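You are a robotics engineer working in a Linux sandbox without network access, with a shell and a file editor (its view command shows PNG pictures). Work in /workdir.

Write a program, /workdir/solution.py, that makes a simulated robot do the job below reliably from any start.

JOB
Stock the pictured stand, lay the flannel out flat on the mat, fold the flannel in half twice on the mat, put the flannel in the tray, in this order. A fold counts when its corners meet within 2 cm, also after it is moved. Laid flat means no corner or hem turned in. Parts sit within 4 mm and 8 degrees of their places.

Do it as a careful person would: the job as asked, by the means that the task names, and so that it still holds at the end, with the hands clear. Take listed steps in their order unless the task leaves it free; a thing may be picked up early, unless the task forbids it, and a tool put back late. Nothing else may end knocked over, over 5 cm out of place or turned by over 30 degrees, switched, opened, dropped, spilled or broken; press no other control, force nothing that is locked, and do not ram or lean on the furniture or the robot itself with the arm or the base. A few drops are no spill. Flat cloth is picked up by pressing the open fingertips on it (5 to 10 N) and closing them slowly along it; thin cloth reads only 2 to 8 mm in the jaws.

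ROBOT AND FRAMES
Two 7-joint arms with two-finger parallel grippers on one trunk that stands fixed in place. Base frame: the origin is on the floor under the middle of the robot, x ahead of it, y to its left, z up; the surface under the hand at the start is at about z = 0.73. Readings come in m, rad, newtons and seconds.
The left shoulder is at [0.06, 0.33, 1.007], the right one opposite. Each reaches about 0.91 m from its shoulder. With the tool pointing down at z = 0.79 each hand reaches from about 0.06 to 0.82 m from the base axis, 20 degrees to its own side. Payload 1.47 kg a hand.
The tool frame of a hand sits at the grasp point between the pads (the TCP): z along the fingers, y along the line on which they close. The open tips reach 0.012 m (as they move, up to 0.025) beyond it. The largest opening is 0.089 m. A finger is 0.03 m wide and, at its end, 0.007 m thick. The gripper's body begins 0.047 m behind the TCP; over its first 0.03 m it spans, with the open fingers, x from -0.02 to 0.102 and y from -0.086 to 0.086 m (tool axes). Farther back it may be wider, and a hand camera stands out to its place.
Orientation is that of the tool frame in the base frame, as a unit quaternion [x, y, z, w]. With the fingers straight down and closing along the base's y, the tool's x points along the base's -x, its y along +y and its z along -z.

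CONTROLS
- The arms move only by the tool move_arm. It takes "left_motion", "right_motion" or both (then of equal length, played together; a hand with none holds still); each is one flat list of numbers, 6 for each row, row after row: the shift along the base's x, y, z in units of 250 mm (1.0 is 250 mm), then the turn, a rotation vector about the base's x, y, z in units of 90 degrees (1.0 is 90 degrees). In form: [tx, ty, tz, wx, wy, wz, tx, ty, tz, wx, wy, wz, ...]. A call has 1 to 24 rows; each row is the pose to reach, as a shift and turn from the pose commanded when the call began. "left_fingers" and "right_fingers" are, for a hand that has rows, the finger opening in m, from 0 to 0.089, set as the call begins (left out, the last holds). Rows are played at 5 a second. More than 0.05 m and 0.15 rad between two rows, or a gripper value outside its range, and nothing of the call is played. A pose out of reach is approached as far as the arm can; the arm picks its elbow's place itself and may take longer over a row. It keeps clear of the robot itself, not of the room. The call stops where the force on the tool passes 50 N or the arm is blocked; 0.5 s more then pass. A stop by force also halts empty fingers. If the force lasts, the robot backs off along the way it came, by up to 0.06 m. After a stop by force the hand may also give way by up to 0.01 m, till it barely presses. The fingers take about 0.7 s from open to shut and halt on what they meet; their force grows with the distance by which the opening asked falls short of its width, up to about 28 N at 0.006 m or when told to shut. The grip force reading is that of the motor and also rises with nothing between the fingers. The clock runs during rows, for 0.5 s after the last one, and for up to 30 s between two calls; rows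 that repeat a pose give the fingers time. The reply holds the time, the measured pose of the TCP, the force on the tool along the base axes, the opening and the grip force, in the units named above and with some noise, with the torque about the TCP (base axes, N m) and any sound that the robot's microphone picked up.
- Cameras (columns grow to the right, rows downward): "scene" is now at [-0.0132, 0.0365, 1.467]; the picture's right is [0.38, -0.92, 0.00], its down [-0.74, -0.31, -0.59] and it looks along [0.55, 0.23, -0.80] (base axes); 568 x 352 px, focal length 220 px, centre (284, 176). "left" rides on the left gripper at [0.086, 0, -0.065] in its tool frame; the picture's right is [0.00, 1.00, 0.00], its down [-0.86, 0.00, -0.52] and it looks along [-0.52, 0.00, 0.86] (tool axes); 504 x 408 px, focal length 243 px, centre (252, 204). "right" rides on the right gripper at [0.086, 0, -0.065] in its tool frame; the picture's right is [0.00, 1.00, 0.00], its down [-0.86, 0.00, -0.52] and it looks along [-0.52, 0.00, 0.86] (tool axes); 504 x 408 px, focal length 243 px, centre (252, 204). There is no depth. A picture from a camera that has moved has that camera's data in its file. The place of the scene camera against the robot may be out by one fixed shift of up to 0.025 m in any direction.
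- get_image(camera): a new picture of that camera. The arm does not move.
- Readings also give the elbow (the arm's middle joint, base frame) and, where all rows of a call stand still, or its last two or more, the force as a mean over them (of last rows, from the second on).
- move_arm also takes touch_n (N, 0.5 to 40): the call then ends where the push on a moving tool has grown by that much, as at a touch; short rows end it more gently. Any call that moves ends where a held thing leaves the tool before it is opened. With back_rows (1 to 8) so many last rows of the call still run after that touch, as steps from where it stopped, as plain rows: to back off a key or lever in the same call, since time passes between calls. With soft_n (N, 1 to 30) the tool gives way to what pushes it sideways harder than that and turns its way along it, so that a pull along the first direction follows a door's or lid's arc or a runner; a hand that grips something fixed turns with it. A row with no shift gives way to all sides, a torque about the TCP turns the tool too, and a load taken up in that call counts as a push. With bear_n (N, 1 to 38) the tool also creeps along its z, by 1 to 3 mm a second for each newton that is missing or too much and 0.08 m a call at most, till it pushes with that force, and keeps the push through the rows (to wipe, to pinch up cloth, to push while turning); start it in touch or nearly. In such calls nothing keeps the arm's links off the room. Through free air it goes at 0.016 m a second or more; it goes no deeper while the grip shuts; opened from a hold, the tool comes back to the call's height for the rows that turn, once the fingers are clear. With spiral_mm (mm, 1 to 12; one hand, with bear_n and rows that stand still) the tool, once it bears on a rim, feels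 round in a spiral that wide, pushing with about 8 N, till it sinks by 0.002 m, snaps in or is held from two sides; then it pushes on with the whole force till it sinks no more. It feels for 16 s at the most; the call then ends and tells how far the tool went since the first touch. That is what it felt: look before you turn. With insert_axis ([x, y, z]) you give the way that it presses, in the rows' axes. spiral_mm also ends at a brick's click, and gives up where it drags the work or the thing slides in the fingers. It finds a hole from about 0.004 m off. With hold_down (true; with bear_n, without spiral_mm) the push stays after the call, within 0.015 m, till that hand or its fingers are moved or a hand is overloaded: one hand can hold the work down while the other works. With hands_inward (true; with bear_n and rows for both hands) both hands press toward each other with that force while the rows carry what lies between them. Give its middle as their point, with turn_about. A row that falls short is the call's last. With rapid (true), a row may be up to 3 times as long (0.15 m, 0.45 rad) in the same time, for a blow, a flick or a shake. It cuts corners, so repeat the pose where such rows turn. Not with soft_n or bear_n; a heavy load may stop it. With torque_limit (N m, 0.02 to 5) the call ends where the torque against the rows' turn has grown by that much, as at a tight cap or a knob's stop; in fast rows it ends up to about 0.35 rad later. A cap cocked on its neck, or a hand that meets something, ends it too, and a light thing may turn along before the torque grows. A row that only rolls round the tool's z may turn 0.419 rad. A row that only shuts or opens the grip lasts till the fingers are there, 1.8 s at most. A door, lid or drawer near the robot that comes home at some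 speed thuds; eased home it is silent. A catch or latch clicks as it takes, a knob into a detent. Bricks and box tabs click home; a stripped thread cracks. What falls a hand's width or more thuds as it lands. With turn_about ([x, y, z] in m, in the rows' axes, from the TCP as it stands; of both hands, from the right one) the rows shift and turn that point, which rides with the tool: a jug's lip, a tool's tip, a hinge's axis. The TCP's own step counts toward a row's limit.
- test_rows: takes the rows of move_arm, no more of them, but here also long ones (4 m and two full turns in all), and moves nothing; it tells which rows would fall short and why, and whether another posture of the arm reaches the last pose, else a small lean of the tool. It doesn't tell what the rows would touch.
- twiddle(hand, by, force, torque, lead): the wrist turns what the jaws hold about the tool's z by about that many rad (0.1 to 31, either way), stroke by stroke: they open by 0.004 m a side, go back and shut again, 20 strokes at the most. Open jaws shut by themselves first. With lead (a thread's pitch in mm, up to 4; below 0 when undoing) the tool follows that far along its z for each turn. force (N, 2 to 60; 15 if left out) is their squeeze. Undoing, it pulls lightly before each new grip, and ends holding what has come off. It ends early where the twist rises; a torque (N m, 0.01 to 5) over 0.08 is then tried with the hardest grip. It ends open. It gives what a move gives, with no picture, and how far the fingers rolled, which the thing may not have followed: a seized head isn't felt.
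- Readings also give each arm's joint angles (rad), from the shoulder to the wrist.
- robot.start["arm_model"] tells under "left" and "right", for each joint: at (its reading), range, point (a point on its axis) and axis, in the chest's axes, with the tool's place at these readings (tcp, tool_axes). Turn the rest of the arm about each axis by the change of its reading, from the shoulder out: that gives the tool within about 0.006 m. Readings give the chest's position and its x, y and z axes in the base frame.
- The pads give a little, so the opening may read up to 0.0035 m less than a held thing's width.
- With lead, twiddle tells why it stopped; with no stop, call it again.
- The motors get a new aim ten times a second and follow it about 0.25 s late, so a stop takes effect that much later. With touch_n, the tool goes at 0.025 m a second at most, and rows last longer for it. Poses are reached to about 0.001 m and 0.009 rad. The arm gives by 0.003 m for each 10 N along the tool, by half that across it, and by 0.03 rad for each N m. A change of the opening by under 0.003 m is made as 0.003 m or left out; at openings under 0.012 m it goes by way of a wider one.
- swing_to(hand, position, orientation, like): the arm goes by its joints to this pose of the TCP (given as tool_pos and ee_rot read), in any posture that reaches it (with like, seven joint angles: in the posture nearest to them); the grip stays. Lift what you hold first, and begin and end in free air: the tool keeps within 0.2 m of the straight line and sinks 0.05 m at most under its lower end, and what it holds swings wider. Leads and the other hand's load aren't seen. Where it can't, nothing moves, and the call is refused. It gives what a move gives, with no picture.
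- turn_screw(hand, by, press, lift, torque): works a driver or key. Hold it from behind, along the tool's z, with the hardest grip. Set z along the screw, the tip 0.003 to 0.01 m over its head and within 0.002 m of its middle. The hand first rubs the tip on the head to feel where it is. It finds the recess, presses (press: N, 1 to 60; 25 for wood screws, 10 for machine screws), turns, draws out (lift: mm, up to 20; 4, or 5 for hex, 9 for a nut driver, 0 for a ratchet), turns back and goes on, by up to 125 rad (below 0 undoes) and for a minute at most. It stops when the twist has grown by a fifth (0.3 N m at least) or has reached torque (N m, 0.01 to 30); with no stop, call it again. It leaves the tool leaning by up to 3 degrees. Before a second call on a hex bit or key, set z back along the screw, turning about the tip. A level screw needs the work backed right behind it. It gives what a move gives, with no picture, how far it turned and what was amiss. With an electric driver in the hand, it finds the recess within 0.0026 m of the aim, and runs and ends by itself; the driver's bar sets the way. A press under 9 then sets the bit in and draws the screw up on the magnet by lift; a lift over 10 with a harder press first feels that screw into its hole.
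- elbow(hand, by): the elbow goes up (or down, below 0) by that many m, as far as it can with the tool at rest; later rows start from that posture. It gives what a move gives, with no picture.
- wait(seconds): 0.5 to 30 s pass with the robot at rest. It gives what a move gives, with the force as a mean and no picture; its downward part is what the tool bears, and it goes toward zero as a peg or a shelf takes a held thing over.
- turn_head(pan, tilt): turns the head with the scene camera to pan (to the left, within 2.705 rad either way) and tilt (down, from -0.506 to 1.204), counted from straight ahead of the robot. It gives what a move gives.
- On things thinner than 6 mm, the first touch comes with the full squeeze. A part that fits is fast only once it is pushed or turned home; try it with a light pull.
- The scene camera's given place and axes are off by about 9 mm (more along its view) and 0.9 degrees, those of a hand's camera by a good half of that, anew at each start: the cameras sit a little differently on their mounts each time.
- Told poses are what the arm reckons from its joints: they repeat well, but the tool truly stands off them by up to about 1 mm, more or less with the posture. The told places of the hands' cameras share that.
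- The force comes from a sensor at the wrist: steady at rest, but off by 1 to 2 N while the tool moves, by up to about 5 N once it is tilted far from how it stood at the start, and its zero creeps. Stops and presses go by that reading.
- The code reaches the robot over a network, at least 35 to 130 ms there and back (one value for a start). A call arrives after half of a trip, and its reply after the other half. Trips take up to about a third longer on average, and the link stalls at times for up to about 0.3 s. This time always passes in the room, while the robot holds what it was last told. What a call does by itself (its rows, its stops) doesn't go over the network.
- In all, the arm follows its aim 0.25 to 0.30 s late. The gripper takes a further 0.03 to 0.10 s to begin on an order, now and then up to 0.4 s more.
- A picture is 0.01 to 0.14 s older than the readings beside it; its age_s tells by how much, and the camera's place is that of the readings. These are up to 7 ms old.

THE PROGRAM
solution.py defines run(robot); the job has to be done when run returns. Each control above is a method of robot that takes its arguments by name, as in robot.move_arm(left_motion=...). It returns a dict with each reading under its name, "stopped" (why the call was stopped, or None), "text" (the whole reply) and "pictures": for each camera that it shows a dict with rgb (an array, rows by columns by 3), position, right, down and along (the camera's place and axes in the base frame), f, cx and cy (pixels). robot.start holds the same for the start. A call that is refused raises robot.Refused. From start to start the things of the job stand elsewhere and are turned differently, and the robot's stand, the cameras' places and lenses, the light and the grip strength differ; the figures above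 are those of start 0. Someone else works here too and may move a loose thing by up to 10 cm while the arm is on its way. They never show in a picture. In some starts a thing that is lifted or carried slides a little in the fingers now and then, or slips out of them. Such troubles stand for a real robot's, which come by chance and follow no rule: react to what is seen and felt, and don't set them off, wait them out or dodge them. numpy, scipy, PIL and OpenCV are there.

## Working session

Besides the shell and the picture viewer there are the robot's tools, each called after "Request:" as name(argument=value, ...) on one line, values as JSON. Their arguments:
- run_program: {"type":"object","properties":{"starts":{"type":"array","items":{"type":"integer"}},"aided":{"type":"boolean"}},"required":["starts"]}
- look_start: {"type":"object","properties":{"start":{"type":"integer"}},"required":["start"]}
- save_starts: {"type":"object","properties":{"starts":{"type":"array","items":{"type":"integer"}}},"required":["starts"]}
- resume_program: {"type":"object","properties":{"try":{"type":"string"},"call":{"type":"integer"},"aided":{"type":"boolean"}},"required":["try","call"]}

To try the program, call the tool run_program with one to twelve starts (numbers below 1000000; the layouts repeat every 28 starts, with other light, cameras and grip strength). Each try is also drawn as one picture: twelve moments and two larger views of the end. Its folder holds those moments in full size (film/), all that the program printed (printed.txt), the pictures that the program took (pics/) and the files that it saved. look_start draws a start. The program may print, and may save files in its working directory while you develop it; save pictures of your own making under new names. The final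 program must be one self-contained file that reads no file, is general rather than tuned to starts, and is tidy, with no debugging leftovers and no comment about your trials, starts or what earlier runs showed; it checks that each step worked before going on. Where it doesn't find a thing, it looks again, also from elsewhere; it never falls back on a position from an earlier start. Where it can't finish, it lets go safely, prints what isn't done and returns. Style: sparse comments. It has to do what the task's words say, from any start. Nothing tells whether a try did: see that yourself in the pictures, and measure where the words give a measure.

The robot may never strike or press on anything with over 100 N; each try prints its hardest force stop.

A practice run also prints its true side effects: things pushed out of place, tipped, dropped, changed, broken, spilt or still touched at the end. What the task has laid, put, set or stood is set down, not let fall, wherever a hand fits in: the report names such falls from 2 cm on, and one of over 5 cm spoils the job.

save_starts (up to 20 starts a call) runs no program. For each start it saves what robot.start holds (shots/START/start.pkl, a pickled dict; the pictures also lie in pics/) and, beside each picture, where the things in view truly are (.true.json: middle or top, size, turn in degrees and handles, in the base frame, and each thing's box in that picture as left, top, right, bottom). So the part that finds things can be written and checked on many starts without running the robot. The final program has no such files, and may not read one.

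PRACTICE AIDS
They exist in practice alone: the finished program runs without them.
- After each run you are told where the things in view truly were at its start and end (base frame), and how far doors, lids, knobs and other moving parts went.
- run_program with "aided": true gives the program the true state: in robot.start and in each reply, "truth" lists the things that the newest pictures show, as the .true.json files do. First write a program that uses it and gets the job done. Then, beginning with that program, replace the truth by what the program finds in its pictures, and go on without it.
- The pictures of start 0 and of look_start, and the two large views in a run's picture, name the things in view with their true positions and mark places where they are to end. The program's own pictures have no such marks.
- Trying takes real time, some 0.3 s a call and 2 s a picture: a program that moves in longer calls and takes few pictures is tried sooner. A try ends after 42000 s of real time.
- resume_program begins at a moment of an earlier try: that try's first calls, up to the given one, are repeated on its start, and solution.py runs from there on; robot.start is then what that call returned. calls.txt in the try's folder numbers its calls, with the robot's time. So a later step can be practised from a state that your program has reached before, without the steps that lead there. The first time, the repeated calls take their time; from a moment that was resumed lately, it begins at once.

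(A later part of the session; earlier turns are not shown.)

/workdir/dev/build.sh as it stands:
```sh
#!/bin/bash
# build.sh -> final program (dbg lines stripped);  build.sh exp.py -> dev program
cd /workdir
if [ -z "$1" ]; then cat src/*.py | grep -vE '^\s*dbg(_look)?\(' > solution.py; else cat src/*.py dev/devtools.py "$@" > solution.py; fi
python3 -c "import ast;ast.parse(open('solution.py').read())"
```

```bash
cd /workdir; cat src/30_stand.py
```

```text
# ---------------------------------------------------------------- stocking the stand

Grasp = namedtuple("Grasp", "pose width cost")
SURE = 0.6
LID_RISE = 0.005


def grasps(thing):
    """Ways of taking a thing by two opposite sides."""
    axes, size = thing.rot.as_matrix().T, thing.shape.size
    upper = np.argmax(np.abs(axes[:, 2]))
    top = axes[upper] * np.sign(axes[upper, 2])
    if thing.shape.form != "disc":
        sides = [(sign * axes[k], size[k]) for k in range(3) for sign in (-1, 1) if k != upper and size[k] < OPEN]
    elif upper == 2:
        sides = [(thing.rot.apply(vec(heading(a), 0)), size[0]) for a in np.arange(24) * PI / 12]
    else:
        top = unit(UP - axes[2] * axes[2, 2])
        sides = [(sign * np.cross(top, axes[2]), size[0]) for sign in (-1, 1)]
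    pitches = (0, -0.2, 0.2, -0.4, 0.4) + ((-0.7, 0.7, -0.95, 0.95) if thing.tilt > 0.7 else ())
    depths = [depth for depth in (0.024, 0.02, 0.016, 0.012, 0.0085, 0.006, 0.003) if 0.1 * size[upper] < depth < size[upper]]
    sides = [(across, width, 0.6 * abs(across[2])) for across, width in sides] + [
        (unit(across * [1, 1, 0]), width, 1 + 5 * abs(across[2])) for across, width in sides if 0.05 < abs(across[2]) < 0.35]
    for (across, width, cost), pitch, depth in itertools.product(sides, pitches, depths):
        along = Rot.from_rotvec(across * pitch).apply(-unit(top - across * (top @ across)))
        p = thing.p + top * (size[upper] / 2 - depth) - along * tip_reach(width)
        pose = Pose.of(p, Rot.from_matrix(np.column_stack([np.cross(across, along), across, along])), azimuth("left", p) - PI)
        yield Grasp(pose, width, cost + 2 * abs(pitch) + 1.2 * np.log(depths[0] / depth))


def gripped(thing, pose):
    """A thing in the tool's frame, once the pads have squared it up."""
    held = thing.inside(pose)
    axes = held.rot.as_matrix().T
    across = axes[np.argmax(np.abs(axes[:, 1]))]
    if thing.shape.form == "disc":
        across = unit([0, 1, 0] - axes[2] * axes[2, 1])
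    return Thing(thing.shape, held.p * [1, 0, 1], Rot.from_rotvec(np.cross(across, [0, np.sign(across[1]), 0])) * held.rot)


def twins(thing):
    """The turns in which a thing takes up the same room."""
    count = 24 if thing.shape.form == "disc" else {STAND: 1, BLOCK: 2, ROUGE: 4}[thing.shape]
    flips = [Rot.identity()] + ([Rot.from_rotvec([PI, 0, 0])] if thing.shape is ROUGE else [])
    return [Thing(thing.shape, thing.p, thing.rot * turned(2 * PI * k / count) * flip) for k in range(count) for flip in flips]


def carrying(held, target):
    """The tool pose that brings a held thing to a target."""
    rot = target.rot * held.rot.inv()
    p = target.p - rot.apply(held.p)
    return Pose.of(p, rot, azimuth("left", p) - PI)


def slant_between(a, b):
    return np.arccos(min(1.0, abs(a.axis @ b.axis) if a.shape is ROUGE else a.axis @ b.axis))


class Stocker:
    """Puts the parts into the stand with the left hand."""

    def __init__(self, bench):
        self.bench, self.rig, self.seated = bench, bench.rig, {}
        self.held, self.width, self.shunned = None, 0.0, []

    # ---- seeing

    def note_stand(self, stand):
        self.bench.note(stand)
        for part in self.seated.values():
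            self.bench.note(part.carried_by(stand))

    def seat(self, shape):
        """Where a part belongs."""
        if shape is LID:
            tin = self.bench[TIN]
            return Thing(LID, tin.point(UP * ((TIN.size[2] - LID.size[2]) / 2 + LID_RISE)), self.bench[STAND].rot)
        z = STAND.size[2] / 2 - POCKET_DEPTH + shape.size[2] / 2
        return Thing(shape, (POCKET_X[shape.name], 0, z), Rot.identity()).carried_by(self.bench[STAND])

    def close_views(self, place, height):
        yaw = self.rig.aim["left"].yaw
        turn = 1.1 if yaw - azimuth("left", place) < -2.6 else -1.1
        return [self.bench.view_of("left", place, height, yaw + extra, 0.4) for extra in (0, turn)]

    def search(self, shape, views, middle, size):
        if shape is STAND:
            return find_stand(views, middle, size)
        views = [view.without(self.bench[other] for other in self.seated if other is not shape) for view in views]
        found, before = find_part(shape, views, middle, size), self.bench[shape].p
        in_shadow = [fit_part(shape, views, before, lean) for lean in (0.28, 0.45) if found.score < 0.75]
        return best_of([found] + [thing for thing in in_shadow if thing.score > SURE and norm(thing.p - before) < 0.008])

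    def inspect(self, shape):
        """Finds a thing afresh from close by; where it is gone, looks for it from higher up and from other sides."""
        bench, place = self.bench, self.bench[shape].p
        for attempt in range(6):
            views = self.close_views(place, 0.25 if shape is STAND else 0.2)
            thing = self.search(shape, views, place, 0.34)
            dbg("inspect", shape.name, thing.score, against_truth(thing))
            if thing.score > SURE and norm((thing.p - place)[:2]) < 0.045:
                self.note_stand(thing) if shape is STAND else bench.note(thing)
                return thing, views
            if thing.score <= SURE:
                spots = [place[:2]] + [bench[BOARD].p[:2] + [x, y - 0.1 * (attempt // 2)] for x, y in ((0.1, 0), (-0.08, 0))]
                views = [bench.view_of("left", spot, 0.34, -0.5 - k - attempt % 3, 0.2) for k, spot in enumerate(spots)]
                thing = self.search(shape, views, bench[BOARD].p - [0, 0.1 * (attempt // 2), 0], 0.7)
            place = thing.p if thing.score > 0.3 else place
        raise Trouble(f"the {shape.name} was not found")

    def in_hand(self, view):
        """Measures how the held thing sits in the fingers; False if it is not seen there."""
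        pose, view = self.rig.pose("left"), view.masked(view.blank())
        tool = np.kron(np.eye(2), pose.rot.as_matrix())
        trust = tool @ np.diag([2e5, 2e5, 2e5, 3e4, 50, 3e4]) @ tool.T
        best = fit(self.held.carried_by(pose), [view], (5, 4, 3, 2, 2, 1.5), trust)
        if best.score < 0.75:
            slides = [Thing(self.held.shape, self.held.p + [x, 0, z], Rot.from_rotvec([0, pitch, 0]) * self.held.rot)
                      for x, z, pitch in grid((-0.005, 0, 0.005), (0, 0.005, 0.01), (-0.3, -0.15, 0, 0.15, 0.3))]
            other = best_of(fit(slide.carried_by(pose), [view], (8, 6, 4, 3, 2, 1.5), trust) for slide in slides)
            best = other if other.score > best.score + 0.05 else best
        dbg("in hand", best.shape.name, best.score, (best.inside(pose).p - self.held.p) * 1000, against_truth(best))
        if best.score > 0.45:
            self.held = best.inside(pose)
        return best.score > 0.45

    def check_stand(self, view):
        """Measures the stand again; False if it is no longer about there."""
        load = [self.held.carried_by(self.rig.pose("left"))] if self.held else []
        view = view.without(load + [self.bench[shape] for shape in self.seated])
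        stand = fit(self.bench[STAND], [view], (8, 6, 4, 3, 2, 2, 1.5), np.diag([1e3, 1e3, 1e6, 1e5, 1e5, 10]))
        dbg("check stand", stand.score, (stand.p - self.bench[STAND].p) * 1000, against_truth(stand))
        if stand.score > SURE:
            self.note_stand(stand)
        return stand.score > SURE

    def sits(self, shape, views):
        """Whether the pictures show the top of a part where it belongs."""
        seat, others = self.seat(shape), [self.bench[other] for other in self.seated if other is not shape]
        top = Shape(shape.name, shape.form, shape.size, 0, shape.edges[shape.edges[:, 2] > (-1 if shape is LID else 0)])
        nearer = [view.without(thing for thing in others if thing.shape is not TIN and norm(thing.p - view.eye) < norm(seat.p - view.eye)) for view in views]
        seen = fit(Thing(top, seat.p, seat.rot), nearer, (5, 4, 3, 2, 1.5), np.diag([1e5, 1e5, 1e6, 3e3, 3e3, 100]))
        dbg("sits", shape.name, seen.score, (seen.p - seat.p) * 1000, np.degrees(slant_between(seen, seat)), against_truth(seat))
        return seen.score > 0.5 and norm(seen.p - seat.p) < 0.004 and slant_between(seen, seat) < 0.12

    # ---- planning

    def strain(self, pose, width, shape, play):
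        """How awkward a pose with the fingers round a thing is; None if the hand does not fit or reach there."""
        skip = [shape] + ([TIN] if shape is LID and norm(pose.p - self.bench[TIN].p) < 0.05 else [])
        gap = min(OPEN, width + play)
        if not within_reach("left", pose) or self.bench.hand_room(pose, gap, width, skip=skip) < 0:
            return None
        room = self.bench.hand_room(pose, gap, width, skip=skip + [BOARD, STAND], floor=0)
        failed = sum(norm(pose.p - other.p) < 0.02 and (pose.rot * other.rot.inv()).magnitude() < 0.35 for other in self.shunned)
        return 2 * failed + (1 - rises(room, 0, 0.015)) + (1 - rises(wrist_slack("left", pose), 0.3, 0.8)) + 2 * (1 - rises(reach_slack("left", pose), 0, 0.04))

    def placing(self, held, width, targets, start, most_lean):
        """The easiest pose that sets a held thing on one of the targets, with its cost and that target."""
        options = [(carrying(held, target), target) for target in targets]
        options = sorted(((0.25 * abs(pose.yaw - start.yaw) + 2 * norm(pose.lean), pose, target) for pose, target in options
                          if norm(pose.lean) < most_lean), key=lambda option: option[0])
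        best = (np.inf, None, None)
        for cost, pose, target in options:
            if cost > best[0]:
                break
            strain = self.strain(pose, width, held.shape, 0.01)
            if strain is not None and cost + strain < best[0]:
                best = (cost + strain, pose, target)
        return best

    def rate(self, thing, targets, most_lean):
        """The cost of the easiest grasp that also allows setting the thing on one of the targets, and that grasp."""
        yaw, best = self.rig.aim["left"].yaw, (np.inf, None)
        ranked = sorted((grasp._replace(cost=grasp.cost + 0.08 * abs(grasp.pose.yaw - yaw)) for grasp in grasps(thing)), key=lambda grasp: grasp.cost)
        for grasp in ranked:
            if grasp.cost > best[0]:
                break
            strain = self.strain(grasp.pose, grasp.width, thing.shape, 0.014)
            if strain is not None and grasp.cost + strain < best[0]:
                cost = grasp.cost + strain + self.placing(gripped(thing, grasp.pose), grasp.width, targets, grasp.pose, most_lean)[0]
                best = min(best, (cost, grasp), key=lambda option: option[0])
        return best

    def plan(self, thing):
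        """A grasp, and the places to set the part on first if it cannot go straight into the stand."""
        seat = self.seat(thing.shape)
        grasp, places = self.rate(thing, twins(seat), 0.45)[1] if slant_between(thing, seat) < 0.7 else None, None
        if grasp is None:
            places = self.free_places(thing.shape, thing.p)
            grasp = self.rate(thing, places, 1.0)[1]
        if grasp is None and thing.tilt > 0.7:
            places = self.halfway_places(places)
            grasp = self.rate(thing, places, 1.0)[1]
        if grasp is None:
            raise Trouble(f"there is no room to grip the {thing.shape.name}")
        return grasp, places

    def free_places(self, shape, near):
        """A part upright in all turns on the most open spot of the board."""
        board = self.bench[BOARD]
        spots = board.point(grid(np.arange(-0.12, 0.121, 0.01), np.arange(-0.06, 0.061, 0.01), [0.005 + shape.size[2] / 2]))
        room = np.min([thing.distance(spots) for other, thing in self.bench.things.items() if other not in (shape, BOARD, MAT)], 0)
        spot = spots[np.argmax(np.minimum(room, 0.07) - 0.1 * norm(spots - near))]
        return [twin for yaw in ([0] if shape.form == "disc" else np.arange(4) * PI / 8) for twin in twins(Thing(shape, spot, turned(yaw)))]

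    def halfway_places(self, upright):
        """The ways of laying a part on its side from which it can most easily be stood up on one of these places."""
        shape, spot = upright[0].shape, upright[0].p
        falls = [Rot.from_rotvec(PI / 2 * axis) for axis in np.eye(3)[:2 if shape is BLOCK else 1]]
        places = [settled(shape, turned(yaw) * fall, spot, BOARD_TOP) for yaw in np.arange(12) * PI / 6 for fall in falls]
        costs = [self.rate(place, upright, 1.0)[0] for place in places]
        return [twin for place, cost in zip(places, costs) if cost < min(costs) + 1.5 for twin in twins(place)]

    def firm_place(self, stand):
        """The nearest place off the mat where the board bears the stand under all its pockets; None if it had best stay."""
        bench, board, options = self.bench, self.bench[BOARD], []
        for x, y, turn in grid(np.arange(-0.13, 0.131, 0.01), np.arange(-0.07, 0.071, 0.01), np.arange(-1.6, 1.61, 0.2)):
            place = Thing(STAND, vec(board.point([x, y, 0])[:2], BOARD_TOP + STAND.size[2] / 2), turned(stand.yaw + turn))
            shift = norm((place.p - stand.p)[:2])
            options.append((shift + 0.06 * abs(turn) + 0.04 * (shift > 0.046 or abs(turn) > 0.5), place))
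        best = (self.in_the_way(stand) - 0.04 if self.is_firm(stand) else np.inf, None)
        for cost, place in sorted(options, key=lambda option: option[0]):
            if cost > best[0]:
                break
            if self.is_firm(place, 0.004):
                hull = place.hull()
                room = min(bench[shape].distance(hull).min() for shape in PARTS)
                cost += 3 * max(0, 0.035 - room) + self.in_the_way(place)
                if room > 0.008 and cost < best[0] and self.rate(stand, [place], 0.45)[1]:
                    best = (cost, place)
        return best[1]

    def in_the_way(self, stand):
        return 6 * max(0, self.bench[MAT].inset(stand.hull()).max() - 0.012)

    def is_firm(self, stand, margin=0.0):
        feet = stand.point([(-0.08, -0.015, 0), (-0.08, 0.015, 0), (0.08, -0.01, 0), (0.08, 0.01, 0)])
        borne = self.bench[BOARD].inset(feet).min() > margin or stand.p[2] < BOARD_TOP + 0.004
        return stand.tilt < 0.03 and borne and norm((feet - SHOULDER["left"])[:, :2]).max() < 0.67 - 2 * margin

    # ---- handling

    def holds(self):
        if self.held and self.rig.gap("left") < self.width - 0.007:
            self.bench.note(self.held.carried_by(self.rig.pose("left")))
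            self.held = None
        return self.held is not None

    def take(self, thing, views, grasp):
        """Grips a thing, after a last look at it from just above."""
        rig, gap = self.rig, min(OPEN, grasp.width + 0.014)
        if not self.bench.travel("left", grasp.pose.backed(0.045), fingers=min(OPEN, gap + 0.02)):
            self.shunned.append(grasp.pose)
            return False
        view = rig.look("left")
        seen = fit(thing, [view], (6, 4, 3, 2), np.diag([1e5, 1e5, 1e7, 1e3, 1e3, 10]))
        dbg("last look", seen.score, (seen.p - thing.p) * 1000, against_truth(seen))
        if seen.score < min(0.5, 0.65 * thing.score) or norm(seen.p - thing.p) > 0.004:
            return False
        thing, held = fit(thing, views + [view], (3, 2, 1.5), RESTING if thing.level else PROPPED), thing.inside(grasp.pose)
        pose = carrying(held, thing)
        rig.go("left", pose.backed(0.028), fingers=gap, rest=2)
        if not rig.go("left", pose, step=0.004, rest=2, touch_n=5) and norm(rig.pose("left").p - pose.p) > 0.003:
            self.shunned.append(grasp.pose)
            rig.go("left", grasp.pose.backed(0.045))
            return False
        rig.stay("left", 2, fingers=grasp.width + 0.004)
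        rig.stay("left", 3, fingers=grasp.width - 0.012)
        dbg("gripped", rig.gap("left"), rig.force("left"))
        if abs(rig.gap("left") - grasp.width) > 0.007:
            rig.stay("left", 2, fingers=gap)
            rig.go("left", pose.backed(0.045))
            return False
        self.held, self.width = gripped(thing, rig.pose("left")), rig.gap("left")
        rig.go("left", pose.moved(0.012 * UP), step=0.004, rest=2)
        return self.holds()

    def release(self):
        pose = self.rig.pose("left")
        thing = self.bench.note(self.held.carried_by(pose))
        self.rig.stay("left", 3, fingers=self.width + 0.011)
        self.held = None
        self.rig.go("left", pose.backed(0.03), pose.backed(0.03).moved(0.02 * UP), step=0.012, rest=2)
        return thing

    def lower(self, pose, past):
        """Lowers the held thing toward a pose till it is borne. Returns how far above the pose it stopped."""
        self.rig.go("left", pose.moved(-past * UP), step=max(0.0013, past / 40), rest=1, touch_n=3)
        return self.rig.pose("left").p[2] - pose.p[2]

    def set_down(self, targets):
        """Sets the held thing on one of the targets, or as it is where it is if none can be reached."""
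        rig = self.rig
        if self.held.shape is not STAND:
            self.in_hand(rig.look("left"))
        pose = self.placing(self.held, self.width, targets, rig.aim["left"], 1.0)[1]
        if pose is None:
            load = self.held.carried_by(rig.aim["left"])
            shift = vec((targets[0].p - load.p)[:2], BOARD_TOP - load.hull()[:, 2].min())
            pose = rig.aim["left"].moved(shift)
        arrived = self.bench.travel("left", pose.moved(0.012 * UP), self.held)
        if self.holds():
            self.lower(pose if arrived else rig.pose("left"), 0.015 if arrived else 0.15)
            self.release()

    def let_go(self):
        """Sets whatever the hand still holds on a free spot of the board."""
        if self.holds():
            self.set_down(self.free_places(self.held.shape, self.rig.pose("left").p))

    def aim_at(self, shape):
        return self.placing(self.held, self.width, twins(self.seat(shape)), self.rig.aim["left"], 0.5)[1]

    def hover(self, shape):
        """Holds the part beside its place and measures both in one picture. Returns whether both were seen."""
        bench, pose = self.bench, self.aim_at(shape)
        if pose is None:
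            return False
        spots = [pose.moved(vec(ahead * heading(pose.yaw), up)) for ahead in (0.05, 0.025, 0) for up in np.arange(0.022, 0.07, 0.006)]
        for spot in spots:
            points = spot.point(np.vstack([hand_points(round(self.width, 3), 0), self.held.hull()]))
            if within_reach("left", spot) and bench.room(points, [shape]) > 0.006:
                bench.travel("left", spot, self.held)
                break
        if not self.holds():
            return False
        view = self.rig.look("left")
        return self.in_hand(view) and self.check_stand(view)

    def line_up(self, shape, depth):
        """Brings the part just over its place, correcting for slides. Returns the pose that seats it."""
        for attempt in range(3):
            pose, before = self.aim_at(shape), self.held
            if pose is None:
                return None
            above = pose.moved(self.bench[STAND].axis * (depth + 0.004))
            if attempt == 0:
                self.bench.travel("left", above, self.held)
            if not (self.rig.settle("left", above) and self.holds() and self.in_hand(self.rig.look("left"))):
                return None
            if norm(self.held.p - before.p) < 0.001 and slant_between(self.held, before) < 0.03:
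                self.held = before
                return pose
        return None

    def insert(self, shape):
        """Sinks the held part into its pocket, or the lid onto the tin, feeling for the way in if it meets the rim."""
        rig, depth = self.rig, LID.size[2] - LID_RISE if shape is LID else POCKET_DEPTH
        pose = self.hover(shape) and self.line_up(shape, depth)
        if not pose:
            return False
        left = self.lower(pose, 0.004)
        dbg("lowered", shape.name, left, rig.force("left"))
        if left > 0.0035:
            rig.stay("left", 2, bear_n=10, spiral_mm=4, insert_axis=(-self.bench[STAND].axis).tolist())
            left = rig.pose("left").p[2] - pose.p[2]
            dbg("spiral", left, rig.sounds)
        if left > 0.0035:
            rig.go("left", rig.pose("left").moved(0.02 * UP), step=0.005, rest=2)
            return False
        if self.holds():
            self.release()
        self.seated[shape] = self.seat(shape).inside(self.bench[STAND])
        self.note_stand(self.bench[STAND])
        view = rig.look("left")
        if self.check_stand(view) and self.sits(shape, [view]) or self.sits(shape, self.inspect(STAND)[1]):
            return True
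        del self.seated[shape]
        return False

    def press_lid(self):
        """Presses the middle of the lid with the shut fingertips till it snaps home. One that is felt too high is cocked, and is left."""
        rig, top = self.rig, self.bench[LID].point(UP * LID.size[2] / 2)
        poses = [Pose.by_point(top, rig.aim["left"].yaw + turn, lean * unit((top - SHOULDER["left"])[:2]))
                 for lean, turn in grid((0, 0.15, 0.3), (0, 1, -1, 2, -2))]
        pose = next((pose for pose in poses if self.strain(pose, 0.0, LID, 0.0) is not None), poses[0])
        if "snap" in rig.sounds or not self.bench.travel("left", pose.moved(0.015 * UP), fingers=0):
            return "snap" in rig.sounds
        rig.go("left", pose.moved(-0.006 * UP), step=0.002, rest=1, touch_n=4)
        dbg("lid touch", rig.pose("left").p[2] - pose.p[2])
        for force in (15, 24, 29, 34, 38, 38):
            rig.stay("left", 5, bear_n=force, insert_axis=[0, 0, -1])
            height = rig.pose("left").p[2] - pose.p[2]
            dbg("press", force, height, rig.force("left"), rig.sounds)
            if "snap" in rig.sounds or not -0.0045 < height < 0.0025:
                break
        rig.go("left", pose.moved(0.03 * UP), step=0.01, rest=2)
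        return "snap" in rig.sounds or -0.0045 < height < -0.002 and self.sits(LID, self.inspect(STAND)[1])

    def steady_stand(self):
        """A stand that hangs over the board's edge would rock or be in the flannel's way, so it is set further onto the board."""
        for _ in range(4):
            stand, views = self.inspect(STAND)
            place = self.firm_place(stand)
            if place is None:
                return
            dbg("moving stand", place.p - stand.p, place.yaw - stand.yaw)
            if self.take(stand, views, self.rate(stand, [place], 0.45)[1]):
                self.set_down([place])

    def stock(self, shape):
        for _ in range(9):
            self.bench.unwind("left")
            thing, views = self.inspect(shape)
            grasp, places = self.plan(thing)
            dbg("grasp", shape.name, not places, grasp.pose.p, grasp.pose.yaw, grasp.pose.lean, grasp.width, grasp.cost)
            if not self.take(thing, views, grasp):
                continue
            if places:
                self.set_down(places)
                continue
            self.rig.sounds = ""
            if self.insert(shape):
                if shape is not LID or self.press_lid():
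                    return
                del self.seated[LID]
            self.let_go()
            self.inspect(STAND)
        raise Trouble(f"the {shape.name} could not be put into its place")

    def run(self):
        self.steady_stand()
        for _ in range(3):
            for shape in PARTS:
                if shape not in self.seated:
                    self.stock(shape)
            views = self.inspect(STAND)[1]
            self.seated = {shape: part for shape, part in self.seated.items() if shape is TIN or self.sits(shape, views)}
            if len(self.seated) == len(PARTS):
                return
        raise Trouble("the parts do not stay in their places")
```

```bash
cd /workdir && head -c 5000 runs/081_start581/log.txt; ls runs/081_start581 | head -50
```

```text
leaflet 0.75 [[-1.9  0.9 -0.5] t0.0/0 y-0.5]
mat 0.78 [[-0.6 -0.5 -0. ] t0.0/0 y-0.0]
board 0.67 [[-4.5 -1.4 -0. ] t0.0/0 y-0.4]
tray 0.55 [[-1.5 -3.2 -0. ] t0.0/0 y-0.4]
stand 0.95 [[-0.6 -0.7 -0.1] t0.0/0 y-0.3]
tin 0.77 [[ 0.2 -0.4  1.9] t0.0/0]
lid 0.79 [[-2.1 -0.9 -4.3] t10.3/0]
block 0.48 [[  95.9 -197.9  -11.6] t167.0/17 y2.0]
rouge 0.90 [[0.2 0.2 0.1] t0.0/0 y0.8] 
wall 0.6021061775612689 {'left': array([-0.0042,  0.0016,  0.0078, -0.0021,  0.0036, -0.009 ]), 'right': array([ 0.0034, -0.0003, -0.0066,  0.0106, -0.0072,  0.0036])}
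inspect stand 0.9368548555773232 [[-0.3 -0.4  0. ] t0.0/0 y-0.3]
inspect tin 0.8708573970520646 [[0.2 0.  0.2] t0.0/0]
grasp tin True [0.4562 0.558  0.7792] -2.879792741451353 [-0. -0.] 0.052 0.4959564704079175
last look 0.8995207272698169 [ 0.7264  0.3824 -0.0402] [[1.  0.4 0.1] t0.1/0]
gripped 0.0517 [0.4  0.07 0.08]
in hand tin 0.8343251158100655 [ 0.3268 -0.3592 -0.0063] [[ 0.5  0.4 -0.3] t0.3/0]
check stand 0.8828619432729736 [ 0.149   0.397  -0.4247] [[-0.2  0.  -0.4] t0.0/0 y-0.3]
in hand tin 0.8458880379654165 [-0.1478 -0.0206 -0.1479] [[0.5 0.2 0.2] t0.5/0]
lowered tin 0.0003403376471812214 [ 0.2  0.2 -0.1]
check stand 0.9375041018424588 [-0.1378 -0.0454  0.4642] [[-0.3 -0.   0.1] t0.1/0 y-0.5]
sits tin 0.8999061935697321 [-0.348   0.1701  0.4115] 0.3197648798256964 [[ 0.3  0.2 -0.1] t0.1/0]
inspect lid 0.7454080797387789 [[ 0.3 -0.4  0.7] t0.0/0]
grasp lid True [0.3203 0.5536 0.7651] -2.0943956908660564 [-0. -0.] 0.055 0.03894215103502484
last look 0.8087379397389871 [ 0.1499  0.989  -0.028 ] [[0.4 0.5 0.7] t0.9/0]
gripped 0.0547 [-0.28  0.2   0.37]
in hand lid 0.85708774760529 [ 0.4319 -0.2689  0.2228] [[-0.3  0.2 -0.2] t0.3/0]
check stand 0.9004486497308642 [-0.3613 -0.4587 -0.3929] [[-0.7 -0.5 -0.3] t0.2/0 y-0.3]
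in hand lid 0.8853572642071218 [-0.2604 -0.0663  0.2774] [[-0.2 -0.3 -0.8] t0.2/0]
lowered lid 0.00041388435194733564 [0.5 0.3 0.5]
check stand 0.9311843809711267 [-0.0049  0.2908  0.322 ] [[-0.7 -0.2 -0. ] t0.2/0 y-0.5]
sits lid 0.8407776617045416 [-0.1191 -1.1205  0.2298] 0.28345048059993116 [[-0.   1.  -0.7] t0.2/0]
lid touch -0.00012158048778332375
press 15 -0.0010215804877833357 [-3.92 -0.66 12.74] 
press 24 -0.0021215804877833255 [-7.24 -1.31 22.17] heard: snap
inspect block 0.7022200676412389 [[  92.8 -198.5   -9.5] t13.0/17 y5.2]
The stand is not fully stocked: there is no room to grip the block.
Traceback (most recent call last):
  File "solution.py", line 2261, in run
    worker.run()
    ~~~~~~~~~~^^
  File "solution.py", line 2354, in _stocked
    _stock(self); print('STOCKED'); builtins.print('stocked t=%.0f' % self.rig.now['t'])
    ~~~~~~^^^^^^
  File "solution.py", line 1338, in run
    self.stock(shape)
    ~~~~~~~~~~^^^^^^^
  File "solution.py", line 1317, in stock
    grasp, places = self.plan(thing)
                    ~~~~~~~~~^^^^^^^
  File "solution.py", line 1107, in plan
    raise Trouble(f"there is no room to grip the {thing.shape.name}")
<run_path>.Trouble: there is no room to grip the block

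tray 0.4715695651256102 [[-1.7  1.7 -0. ] t0.0/0 y-0.9]
tray again 0.6555220517617405 [-0.0028 -0.     -0.    ] goal [ 0.    -0.042  0.   ] 0.09999999999999964
tray grip 0.0028 [-0.42 -0.68  0.24]
tray slid 0.0028 [0.6  0.78 0.11] [0.0001 0.0006 0.    ]
tray 0.563007848822278 [[-2.7  1.8 -0. ] t0.0/0 y1.0]
pushes [(array([0.6196, 0.2895, 0.785 ]), -5.613185307179585, array([0.1928, 0.0533])), (array([ 0.6987, -0.0102,  0.784 ]), -0.12999999999999945, array([0.3373, 0.0934]))]
rise left [ 0.0002 -0.0001  0.    ] [-0.726, -0.374, 0.15, 2.461, 0.063, 1.051, 0.726]
pushed None [ 0.   0.2 -0.2] [-0.1  0.4  0.1]
leaflet 0.7211646 [[-6.2  7.2 -0.5] t0.0/0 y-1.1] [0.8228 0.1612 0.8625] 0.12000000000000065 goal [0.8293 0.158  0.8625] 0.13500000000000079
unwind left [0.946, 0.883, -1.201, 1.196, 0.656, 1.414, 0.876]
unwound left [-0.291, -0.325, 0.143, 2.358, 0.052, 1.11, 1.265]
outline 0.204 uneven 266.8 [0.1981 0.1786] open 0.2 top 0.806  own 293,196,12 350,162,1 511,163,3 438,330,2 fill 0.646 True
spot [-0.0234  0.0382] Spot(middle=array([0.426 , 0.2327]), way=array([-1.,  0.]), run_up=0.08) False
choose 2.08 [('right', array([0.5082, 0.1621]), np.float64(-3.76), np.True_, 'c2[3, 1, 3]'), ('left', array([0.4448, 0.3383]), np.float64(-1.29), np.True_, 'c3[-7, -8, 2]')]
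near right None c2[3, 1, 3]
near right [ 0.2249 -0.1608] c2[3, 1, 3]
near right None c2[3, 1, 3]
near right None c2[3, 1, 3]
outline 0.204 uneven 266.6 [0.1995 0.178 ] open 0.2 top 0.806  own 293,196,12 350,162,1 511,163,3 438,330,2 fill 0.645 True
flat 266.6 23.8 [11. -3. 10. -5.]
STEP lay the flannel out flat -> 0 t=224
spot [-0.0234  0.0382] Spot(middle=array([0.426 , 0.2327]), way=array([-1.,  0.]), run_up=0.08) False
choose 2.14 [('right', array([0.2979, 0.1953]), np.float64(-2.71), np.False_, 'c0[-5, 1, 12]'), ('left', array([0.445 , 0.3364]), np.float64(-2.59), np.True_, 'c3[-7, -6, 2]')]
near right [-6.6942 -5.0694] c0[2, 6, 12]
  shut [0.0015]
pinch True ['right'] [0.0015calls.txt
film
film.png
log.txt
p003_left_survey.pkl
p004_right_survey.pkl
p006_left_survey.pkl
p007_right_survey.pkl
p009_left_survey.pkl
p010_right_survey.pkl
p012_left_survey.pkl
p013_right_survey.pkl
p015_left_survey.pkl
p016_right_survey.pkl
p020_left_view_of.pkl
p023_left_view_of.pkl
p026_left_view_of.pkl
p029_left_view_of.pkl
p032_left_take.pkl
p040_left_hover.pkl
p046_left_line_up.pkl
p050_left_insert.pkl
p053_left_view_of.pkl
p056_left_view_of.pkl
p059_left_take.pkl
p067_left_hover.pkl
p073_left_line_up.pkl
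p077_left_insert.pkl
p086_left_view_of.pkl
p089_left_view_of.pkl
p094_right_view_of.pkl
p097_right_slide_tray.pkl
p106_right_view_of.pkl
p123_left_view_of.pkl
p126_left_view_of.pkl
p133_left_view_of.pkl
p138_right_take_tip.pkl
p141_right_take_tip.pkl
p144_right_take_tip.pkl
p147_right_take_tip.pkl
p152_left_view_of.pkl
p157_right_take_tip.pkl
p168_left_take_tip.pkl
p188_left_view_of.pkl
p191_left_view_of.pkl
p196_right_take_tip.pkl
p207_left_take_tip.pkl
p227_left_view_of.pkl
p230_left_view_of.pkl
p234_left_view_of.pkl
```

```bash
cd /workdir && ls -l --time-style=full-iso runs/081_start*/film.png | awk '{print $6,$7,$9}' && dev/build.sh && wc -l solution.py && grep -nE "dbg|truth|TRUTH|pickle|open\(" solution.py | head
```

```text
1970-01-01 00:00:00.000000000 runs/081_start560/film.png
1970-01-01 00:00:00.000000000 runs/081_start563/film.png
1970-01-01 00:00:00.000000000 runs/081_start566/film.png
1970-01-01 00:00:00.000000000 runs/081_start567/film.png
1970-01-01 00:00:00.000000000 runs/081_start570/film.png
1970-01-01 00:00:00.000000000 runs/081_start577/film.png
1970-01-01 00:00:00.000000000 runs/081_start578/film.png
1970-01-01 00:00:00.000000000 runs/081_start580/film.png
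1970-01-01 00:00:00.000000000 runs/081_start581/film.png
1970-01-01 00:00:00.000000000 runs/081_start583/film.png
1970-01-01 00:00:00.000000000 runs/081_start584/film.png
1970-01-01 00:00:00.000000000 runs/081_start586/film.png
2224 solution.py
```

```bash
cd /workdir && cat src/25_shape.py
```

```text
# ---------------------------------------------------------------- rigid things

def line(a, b, face, other_face, rounding=0.0, spacing=0.003):
    """Samples of an edge; each row holds a point, the tangent, the normals of the two faces, the rounding and whether it is sunken."""
    a, b = np.asarray(a, float), np.asarray(b, float)
    count = max(2, round(norm(b - a) / spacing))
    return np.array([vec(a + (b - a) * (k + 0.5) / count, unit(b - a), face, other_face, rounding, 0) for k in range(count)])


def ring(z, radius, cap, wall=1.0, x=0.0):
    return np.array([vec(vec(x, 0) + radius * heading(a), z, left_of(heading(a)), 0, cap * UP, wall * heading(a), 0, 0, wall < 0)
                     for a in np.arange(0, 2 * PI, 0.003 / radius)])


def frame(z, size, cap, wall=1.0, x=0.0, **options):
    corners = np.array([[1, 1], [-1, 1], [-1, -1], [1, -1]]) * np.asarray(size) / 2 + [x, 0]
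    return np.vstack([line(vec(a, z), vec(b, z), cap * UP, vec(wall * left_of(unit(a - b)), 0), **options)
                      for a, b in zip(corners, np.roll(corners, -1, 0))])


def posts(low, high, size, **options):
    return np.vstack([line(vec(corner * size / 2, low), vec(corner * size / 2, high), (corner[0], 0, 0), (0, corner[1], 0), **options)
                      for corner in grid((-1, 1), (-1, 1))])


class Shape:
    """A box, disc, rim or tent with the edges that pictures show of it; berth is the room that a hand leaves it."""

    def __init__(self, name, form, size, berth, *edges):
        self.name, self.form, self.size, self.berth, self.edges = name, form, np.array(size), berth, np.vstack(edges)


POCKET_X = {"tin": -0.056, "block": 0.009, "rouge": 0.0675}
POCKET_DEPTH = 0.014
STAND = Shape("stand", "box", (0.19, 0.08, 0.022), 0.0015,
              frame(0.011, (0.19, 0.08), 1, spacing=0.005), ring(0.011, 0.0265, 1, 0, POCKET_X["tin"]),
              frame(0.011, (0.0355, 0.0515), 1, 0, POCKET_X["block"]), frame(0.011, (0.0235, 0.0235), 1, 0, POCKET_X["rouge"]))
TIN = Shape("tin", "disc", (0.052, 0.052, 0.032), 0.003,
            ring(0.016, 0.0245, 1), ring(0.011, 0.023, 1, -1), ring(0.0083, 0.026, 0), ring(-0.0157, 0.0255, -1))
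LID = Shape("lid", "disc", (0.055, 0.055, 0.011), 0.003, ring(0.0056, 0.0255, 1), ring(-0.0055, 0.027, -1))
BLOCK = Shape("block", "box", (0.034, 0.05, 0.038), 0.003,
              frame(0.0137, (0.0245, 0.0407), 1, rounding=0.004), posts(-0.008, 0.0137, (0.0245, 0.0407), rounding=0.004),
              frame(-0.019, (0.034, 0.0497), -1), frame(-0.011, (0.032, 0.05), 0))
ROUGE = Shape("rouge", "box", (0.022, 0.022, 0.055), 0.003,
              frame(0.027, (0.0213, 0.0213), 1), frame(-0.027, (0.0213, 0.0213), -1), posts(-0.027, 0.027, (0.0213, 0.0213)))
BOARD = Shape("board", "box", (0.33, 0.21, 0.01), 0.001, frame(0.005, (0.33, 0.21), 1, spacing=0.005))
MAT = Shape("mat", "box", (0.41, 0.44, 0.0), 0.0, frame(0, (0.41, 0.44), 1, spacing=0.005))
TRAY = Shape("tray", "rim", (0.235, 0.235, 0.022), 0.003, frame(0.011, (0.235, 0.235), 1, spacing=0.005))
LEAFLET = Shape("leaflet", "tent", (0.193, 0.42, 0.265), 0.009, frame(-0.1325, (0.193, 0.42), 1))
PARTS = (TIN, LID, BLOCK, ROUGE)


class Thing:
    """A shape with the place of its middle and its turn; score is the share of its edges that the pictures showed."""

    def __init__(self, shape, p, rot, score=0.0):
        self.shape, self.p, self.rot, self.score = shape, np.array(p, float), rot, score

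    @property
    def axis(self):
        return self.rot.apply(UP)

    @property
    def tilt(self):
        return np.arccos(np.clip(self.axis[2], -1, 1))

    @property
    def level(self):
        return np.abs(self.rot.as_matrix()[2]).max() > 0.99999

    @property
    def yaw(self):
        return angle_of(self.rot.apply([1, 0, 0]))

    def point(self, local):
        return self.p + self.rot.apply(local)

    def local(self, points):
        return self.rot.apply(points - self.p, inverse=True)

    def inside(self, other):
        """This thing in the frame of a pose or of another thing."""
        return Thing(self.shape, other.rot.apply(self.p - other.p, inverse=True), other.rot.inv() * self.rot, self.score)

    def carried_by(self, other):
        return Thing(self.shape, other.point(self.p), other.rot * self.rot, self.score)

    def hull(self):
        if self.shape.form == "disc":
            return self.point([vec(heading(a), z) * self.shape.size / 2 for a in np.arange(16) * PI / 8 for z in (-1, 1)])
        return self.point(grid(np.linspace(-1, 1, 9 if self.shape is STAND else 3), (-1, 0, 1), (-1, 1)) * self.shape.size / 2)

    def distance(self, points):
        """How far points are from the surface; below 0 inside."""
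        local, half = self.local(points), self.shape.size / 2
        over = np.abs(local) - half
        if self.shape.form == "disc":
            over = np.column_stack([norm(local[:, :2]) - half[0], over[:, 2]])
        elif self.shape.form == "rim":
            over = np.column_stack([np.abs(over[:, :2].max(1) + 0.0025) - 0.0025, over[:, 2]])
        elif self.shape.form == "tent":
            over[:, 0] += (local[:, 2] + half[2]) * half[0] / (2 * half[2])
        return norm(np.maximum(over, 0)) + np.minimum(over.max(1), 0)

    def inset(self, places):
        """How far places lie inside the outline of a level box; below 0 outside."""
        places = np.atleast_2d(places)[:, :2]
        return np.min(self.shape.size[:2] / 2 - np.abs(self.local(np.insert(places, 2, self.p[2], 1))[:, :2]), 1)

    def edges_in(self, view):
        """The points of the edges that a view shows, their pixels and the ways across them in the picture."""
        turn, edges = self.rot.as_matrix().T, self.shape.edges
        sight = turn @ (view.eye - self.p) - edges[:, :3]
        front = np.column_stack([np.sum(sight * edges[:, k:k + 3], 1) > 0 for k in (6, 9)])
        keep = np.select([edges[:, 12] > 0, edges[:, 13] > 0], [front[:, 0] != front[:, 1], front.all(1)], front.any(1))
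        edges, sight = edges[keep], sight[keep]
        out = np.cross(edges[:, 3:6], sight)
        out *= (np.sign(np.sum(out * (edges[:, 6:9] + edges[:, 9:12]), 1)) / (norm(out) + 1e-9))[:, None]
        points = self.p + (edges[:, :3] + edges[:, 12:13] * out) @ turn
        pixels = view.project(points)
        along = view.project(points + 1e-4 * edges[:, 3:6] @ turn) - pixels
        keep = view.shows(pixels)
        return points[keep], pixels[keep], (along[:, ::-1] * [1, -1] / (norm(along)[:, None] + 1e-12))[keep]


# ---------------------------------------------------------------- finding them by their edges

LOOSE = np.diag([1e3] * 3 + [10] * 3)
LEVEL = np.diag([1e3, 1e3, 1e10, 1e8, 1e8, 10])
RESTING = np.diag([1e3, 1e3, 1e6, 1e8, 1e8, 10])
PROPPED = np.diag([1e3, 1e3, 1e7, 10, 10, 10])


def nearest_edges(view, pixels, across, span):
    """How far off the likeliest edge lies across each pixel, and how clear it is (0 to 1)."""
    steps = np.arange(-span - 1, span + 1.1, 0.5)
    profile = sample(view.smooth, pixels[:, None] + across[:, None] * steps[:, None])
    slope = norm(profile[:, 2:] - profile[:, :-2]) / profile.mean((1, 2))[:, None]
    clear = slope / (slope + 0.1)
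    crests = (slope[:, 1:-1] >= slope[:, 2:]) & (slope[:, 1:-1] >= slope[:, :-2])
    best = np.argmax(crests * clear[:, 1:-1] * np.exp(-0.7 * (steps[2:-2] / span) ** 2), 1)
    rows = np.arange(len(best))
    before, top, after = (slope[rows, best + k] for k in range(3))
    fraction = np.clip((after - before) / (2 * (2 * top - before - after) + 1e-9), -0.5, 0.5)
    return steps[best + 2] + 0.5 * fraction, crests[rows, best] * clear[rows, best + 1]


def fit(thing, views, spans=(6, 5, 4, 3, 2, 2, 1.5), trust=LOOSE):
    """Moves a thing till its edges lie on those of the pictures; trust (6 x 6) holds it to where it starts."""
    first = thing
    for span in spans:
        rows, misses, weights = [], [], []
        for view in views:
            points, pixels, across = thing.edges_in(view)
            if len(points) < 5:
                continue
            miss, clear = nearest_edges(view, pixels, across, span)
            pull = np.column_stack([across * view.f, np.sum(across * (view.centre - pixels), 1)]) @ view.axes.T
            pull /= ((points - view.eye) @ view.axes[:, 2])[:, None]
            rows.append(np.hstack([pull, np.cross(points - thing.p, pull)]))
            misses.append(miss)
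            weights.append(clear)
        if not rows:
            return Thing(thing.shape, thing.p, thing.rot)
        rows, misses, weights = np.vstack(rows), np.hstack(misses), np.hstack(weights)
        strayed, step = vec(thing.p - first.p, (thing.rot * first.rot.inv()).as_rotvec()), np.zeros(6)
        for _ in range(3):
            weighted = rows.T * weights ** 2 / (1 + ((misses - rows @ step) / (0.35 * span)) ** 2)
            step = np.linalg.solve(weighted @ rows + trust, weighted @ misses - trust @ strayed)
        score = np.sum(rises(weights, 0.15, 0.5) * np.exp(-0.6 * (misses - rows @ step) ** 2)) / (len(weights) + 6)
        thing = Thing(thing.shape, thing.p + step[:3], Rot.from_rotvec(step[3:]) * thing.rot, score)
    return thing


def best_of(things):
    return max(things, key=lambda thing: thing.score)


def peaks(values, count, apart):
    """The pixels of the highest local maxima."""
    rows, cols = np.nonzero(values == ndimage.maximum_filter(values, apart))
    return np.column_stack([cols, rows])[np.argsort(-values[rows, cols])[:count]]


def mean_on(plan, views, images):
    """The mean of the views' images on a plan; what only one view shows counts less."""
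    drawn = [plan.draw(view, image) for view, image in zip(views, images)]
    shown = np.maximum(sum(seen for _, seen in drawn), min(1.5, len(views)))
    return (sum(image * seen for image, seen in drawn) / shown).astype(np.float32)


def edge_field(plan, views):
    """Edges on a plan as complex numbers: the size is how clear they are, the angle twice their normal's."""
    field = 0
    for view in views:
        image, seen = plan.draw(view, np.log(view.smooth))
        rise_y, rise_x = (cv2.Sobel(image, -1, *order) / 8 for order in ((1, 0), (0, 1)))
        way = np.sum((rise_x + 1j * rise_y) ** 2, 2)
        field = field + ndimage.binary_erosion(seen) * way / (np.abs(way) + 0.04 ** 2)
    return ndimage.gaussian_filter(field, 1.0).astype(np.complex64)


def sweep(shape, z, views, middle, size, yaws, count):
    """The likeliest places of a level shape whose first edge is at height z."""
    plan = Plan(middle, size, 0.003, z)
    field, reach, found = edge_field(plan, views), int(norm(shape.size) / 2 / plan.cell) + 1, []
    for yaw in yaws:
        points, tangents = (turned(yaw).apply(shape.edges[:, k:k + 3]) for k in (0, 3))
        stamp = np.zeros((2 * reach + 1,) * 2, np.complex64)
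        stamp[tuple(np.round(reach - points[:, :2] / plan.cell).astype(int).T)] = -(tangents[:, 0] + 1j * tangents[:, 1]) ** 2
        match = sum(cv2.filter2D(part(field).copy(), -1, part(stamp).copy(), borderType=cv2.BORDER_CONSTANT) for part in (np.real, np.imag))
        row, col = np.unravel_index(match.argmax(), match.shape)
        found.append(Thing(shape, vec(plan.place([col, row]), z - shape.edges[0, 2]), turned(yaw), match.max()))
    return sorted(found, key=lambda thing: -thing.score)[:count]


def find_level(shape, views, middle, yaws):
    guesses = sweep(shape, TABLE + shape.size[2], views, middle, 0.8, yaws, 3)
    return best_of(fit(guess, views, (4, 3, 2, 2), LEVEL) for guess in guesses)


def find_mat(views):
    """The mat lies square to the table and is cooler in colour than the wood round it."""
    plan = Plan((0.47, 0.2), 0.9, 0.003)
    warmth = mean_on(plan, views, [view.tones[..., 1:].sum(2) for view in views])
    inner, middle, outer = (cv2.boxFilter(warmth, -1, tuple(round(side / plan.cell) + band for side in MAT.size[1::-1]), normalize=False)
                            for band in (-8, 0, 8))
    place = plan.place(peaks(outer - 2 * middle + inner, 1, 3)[0])
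    return fit(Thing(MAT, vec(place, TABLE), Rot.identity()), views, (4, 3, 2, 2), LEVEL)


def find_stand(views, middle, size):
    tried = []
    for view in views:
        for guess in sweep(STAND, BOARD_TOP + 0.02, [view], middle, size, np.arange(0, 2 * PI, PI / 30), 2):
            guess = fit(guess, [view], (6, 4, 3, 2), np.diag([1e3, 1e3, 1e6, 1e4, 100, 10]))
            tried.append(fit(guess, views))
    stand = best_of(tried)
    return stand if stand.tilt > 0.03 else fit(Thing(STAND, stand.p, turned(stand.yaw)), views, (2, 2, 1.5), RESTING)


def likeness(shape, view):
    """How much each pixel has the colour of a part or of the leaflet's paper (0 to 1)."""
    bright, red, green = view.tones.transpose(2, 0, 1)
    if shape is LID:
        return rises(-red, 0.1, 0.35)
    if shape is ROUGE:
        return rises(red - 0.5 * green, 0.35, 0.55) * rises(green, -0.2, -0.05)
    light = rises(bright - np.median(bright), 0.1, 0.55)
    if shape is BLOCK:
        return light * rises(green, 0.18, 0.33) * rises(-red, -0.45, -0.33)
    return light * rises(-green, -0.38, -0.26) * rises(green, -0.15, -0.05) * rises(-np.abs(red - 0.1), -0.3, -0.18)


def attitudes(shape, lean):
    """The ways in which a part may lie level, and those in which it may be propped on an edge."""
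    upright = [turned(a) for a in np.arange(1 if shape.form == "disc" else 3 if shape is ROUGE else 6) * PI / 6]
    falls = {ROUGE: [(0, 1)], TIN: [(0, 1), (0, 2)], BLOCK: [(0, 1), (1, 0), (0, 2)], LID: []}[shape] if shape is ROUGE or lean > 0.4 else []
    fallen = [turned(a) * Rot.from_rotvec(PI / 2 * vec(axis, 0)) for axis in falls for a in np.arange(8 if shape is ROUGE else 16) * PI / 8]
    leans = [Rot.from_rotvec(lean * vec(heading(a + lean), 0)) for a in np.arange(6) * PI / 3]
    return upright + fallen, upright + (fallen if shape is ROUGE else [lean * rot for lean in leans for rot in upright])


def settled(shape, rot, place, floor):
    thing = Thing(shape, vec(place[:2], 0), rot)
    return Thing(shape, vec(place[:2], floor - thing.hull()[:, 2].min()), rot)


def middle_of(views, colours, spot, radius):
    """Where the sight lines to the middles of a patch of colour meet."""
    for _ in range(4):
        normal, pulled = 0.02 * np.outer(UP, UP) + 1e-6 * np.eye(3), 0.02 * spot[2] * UP + 1e-6 * spot
        for view, colour in zip(views, colours):
            offsets = grid(*[np.linspace(-1, 1, 21)] * 2)
            pixels = view.project(spot) + offsets * view.f * radius / norm(spot - view.eye)
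            weights = sample(colour, pixels[None])[0] * view.shows(pixels) * (norm(offsets) < 1) + 1e-6
            ray = unit(view.rays(weights @ pixels / weights.sum()))
            across = (np.eye(3) - np.outer(ray, ray)) * min(1, weights.mean() / 0.1)
            normal, pulled = normal + across, pulled + across @ view.eye
        spot = np.linalg.solve(normal, pulled)
    return spot


def fit_part(shape, views, spot, lean):
    """The best fit of a part near a spot: level on the table or the board, unless it clearly fits better otherwise."""
    level, propped = attitudes(shape, lean)
    flats = [fit(settled(shape, rot, spot, floor), views, (8, 6, 4, 3, 2), RESTING) for rot in level for floor in (TABLE, BOARD_TOP)]
    flat = fit(max(flats, key=lambda thing: thing.score - 0.08 * (thing.tilt > 2)), views, (3, 2, 2, 1.5), RESTING)
    guesses = [Thing(shape, spot - rot.apply(coloured_point(shape)), rot) for rot in propped]
    guesses += sorted((thing for thing in flats if thing.tilt > 1), key=lambda thing: -thing.score)[:12]
    free = best_of(fit(guess, views, (6, 5, 4, 3, 2)) for guess in guesses)
    free = best_of(fit(guess, views, (3, 2, 2, 1.5)) for guess in (free, flat))
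    differs = norm(free.p - flat.p) > 0.005 or np.abs(free.rot.as_matrix()[2]).max() < 0.997
    return on_table(free, views) if differs and free.score > flat.score + 0.04 else flat


def on_table(thing, views):
    """A leaning thing with its lowest point brought onto the table, if the pictures allow that."""
    rested = thing
    for _ in range(2):
        rested = fit(settled(thing.shape, rested.rot, rested.p, TABLE), views, (3, 2, 2, 1.5), PROPPED)
    allowed = norm(rested.p - thing.p) < 0.006 and rested.score > thing.score - 0.15
    return Thing(thing.shape, rested.p, rested.rot, thing.score) if allowed else thing


def coloured_point(shape):
    return vec(0, 0, 0.012 if shape is TIN else 0)


def find_part(shape, views, middle, size):
    """The best fit of a part at the spots that have its colour."""
    colours = [likeness(shape, view) for view in views]
    plan = Plan(middle, size, 0.003, BOARD_TOP + shape.size[2] * 0.5)
    heat = mean_on(plan, views, colours)
    heat = cv2.GaussianBlur(heat, (0, 0), 3.5) - cv2.GaussianBlur(heat, (0, 0), 12)
    tried = []
    for lean, (col, row) in itertools.product((0.28, 0.45), peaks(heat, 4, 15)):
        if tried and (heat[row, col] < 0.4 * heat.max() or best_of(tried).score > 0.75 and lean > 0.4):
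            continue
        spot = middle_of(views, colours, vec(plan.place([col, row]), plan.z), 0.036)
        near = sorted((view for view in views if view.shows(view.project(spot))), key=lambda view: norm(view.eye - spot))[:3]
        guess = fit_part(shape, near, spot, lean)
        inside = guess.point(coloured_point(shape) + grid((-0.007, 0.007), (-0.007, 0.007), (0,)))
        coloured = [sample(colour, view.project(inside)[None]).mean() for view, colour in zip(views, colours) if view in near]
        guess.score *= rises(np.mean(coloured or [0]), -0.2, 0.4) * (-0.015 < guess.hull()[:, 2].min() - TABLE < 0.06)
        tried.append(guess)
    return best_of(tried)


def find_leaflet(views, near=None):
    """The leaflet, from the foot of its bright front; near is where it is expected, if anywhere."""
    plan = Plan((0.62, 0.2), 1.0, 0.005)
    paper, found = mean_on(plan, views, [likeness(LEAFLET, view) for view in views]), []
    offsets = -plan.cell * grid(np.arange(-55, 56), np.arange(-55, 56))
    possible = norm(plan.places - near.point([-LEAFLET.size[0] / 2, 0, 0])[:2]) < 0.035 if near else plan.places[..., 0] > 0.52
    for yaw in np.arange(-0.6, 0.6, 0.03):
        ahead, aside = offsets @ heading(yaw), np.abs(offsets @ left_of(heading(yaw)))
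        front = (ahead > 0) & (ahead < 0.03) & (aside < 0.21)
        stamp = np.where(front, 1.0, -0.7 * ((np.abs(ahead) < 0.03) & (aside < 0.25))).reshape(111, 111)
        match = possible * cv2.filter2D(paper, -1, (stamp / front.sum()).astype(np.float32), borderType=cv2.BORDER_CONSTANT)
        row, col = np.unravel_index(match.argmax(), match.shape)
        middle = plan.place([col, row]) + heading(yaw) * (LEAFLET.size[0] / 2 - 0.003)
        found.append(Thing(LEAFLET, vec(middle, TABLE + LEAFLET.size[2] / 2), turned(yaw), match.max()))
    return best_of(found)


def find_wall(views, board):
    """The y of the wall at the table's left end."""
    plan = Plan((0.5, board.hull()[:, 1].max() + 0.3), 0.56, 0.003)
    return plan.place([np.argmax(-edge_field(plan, views).real.sum(0)), 0])[1]
```

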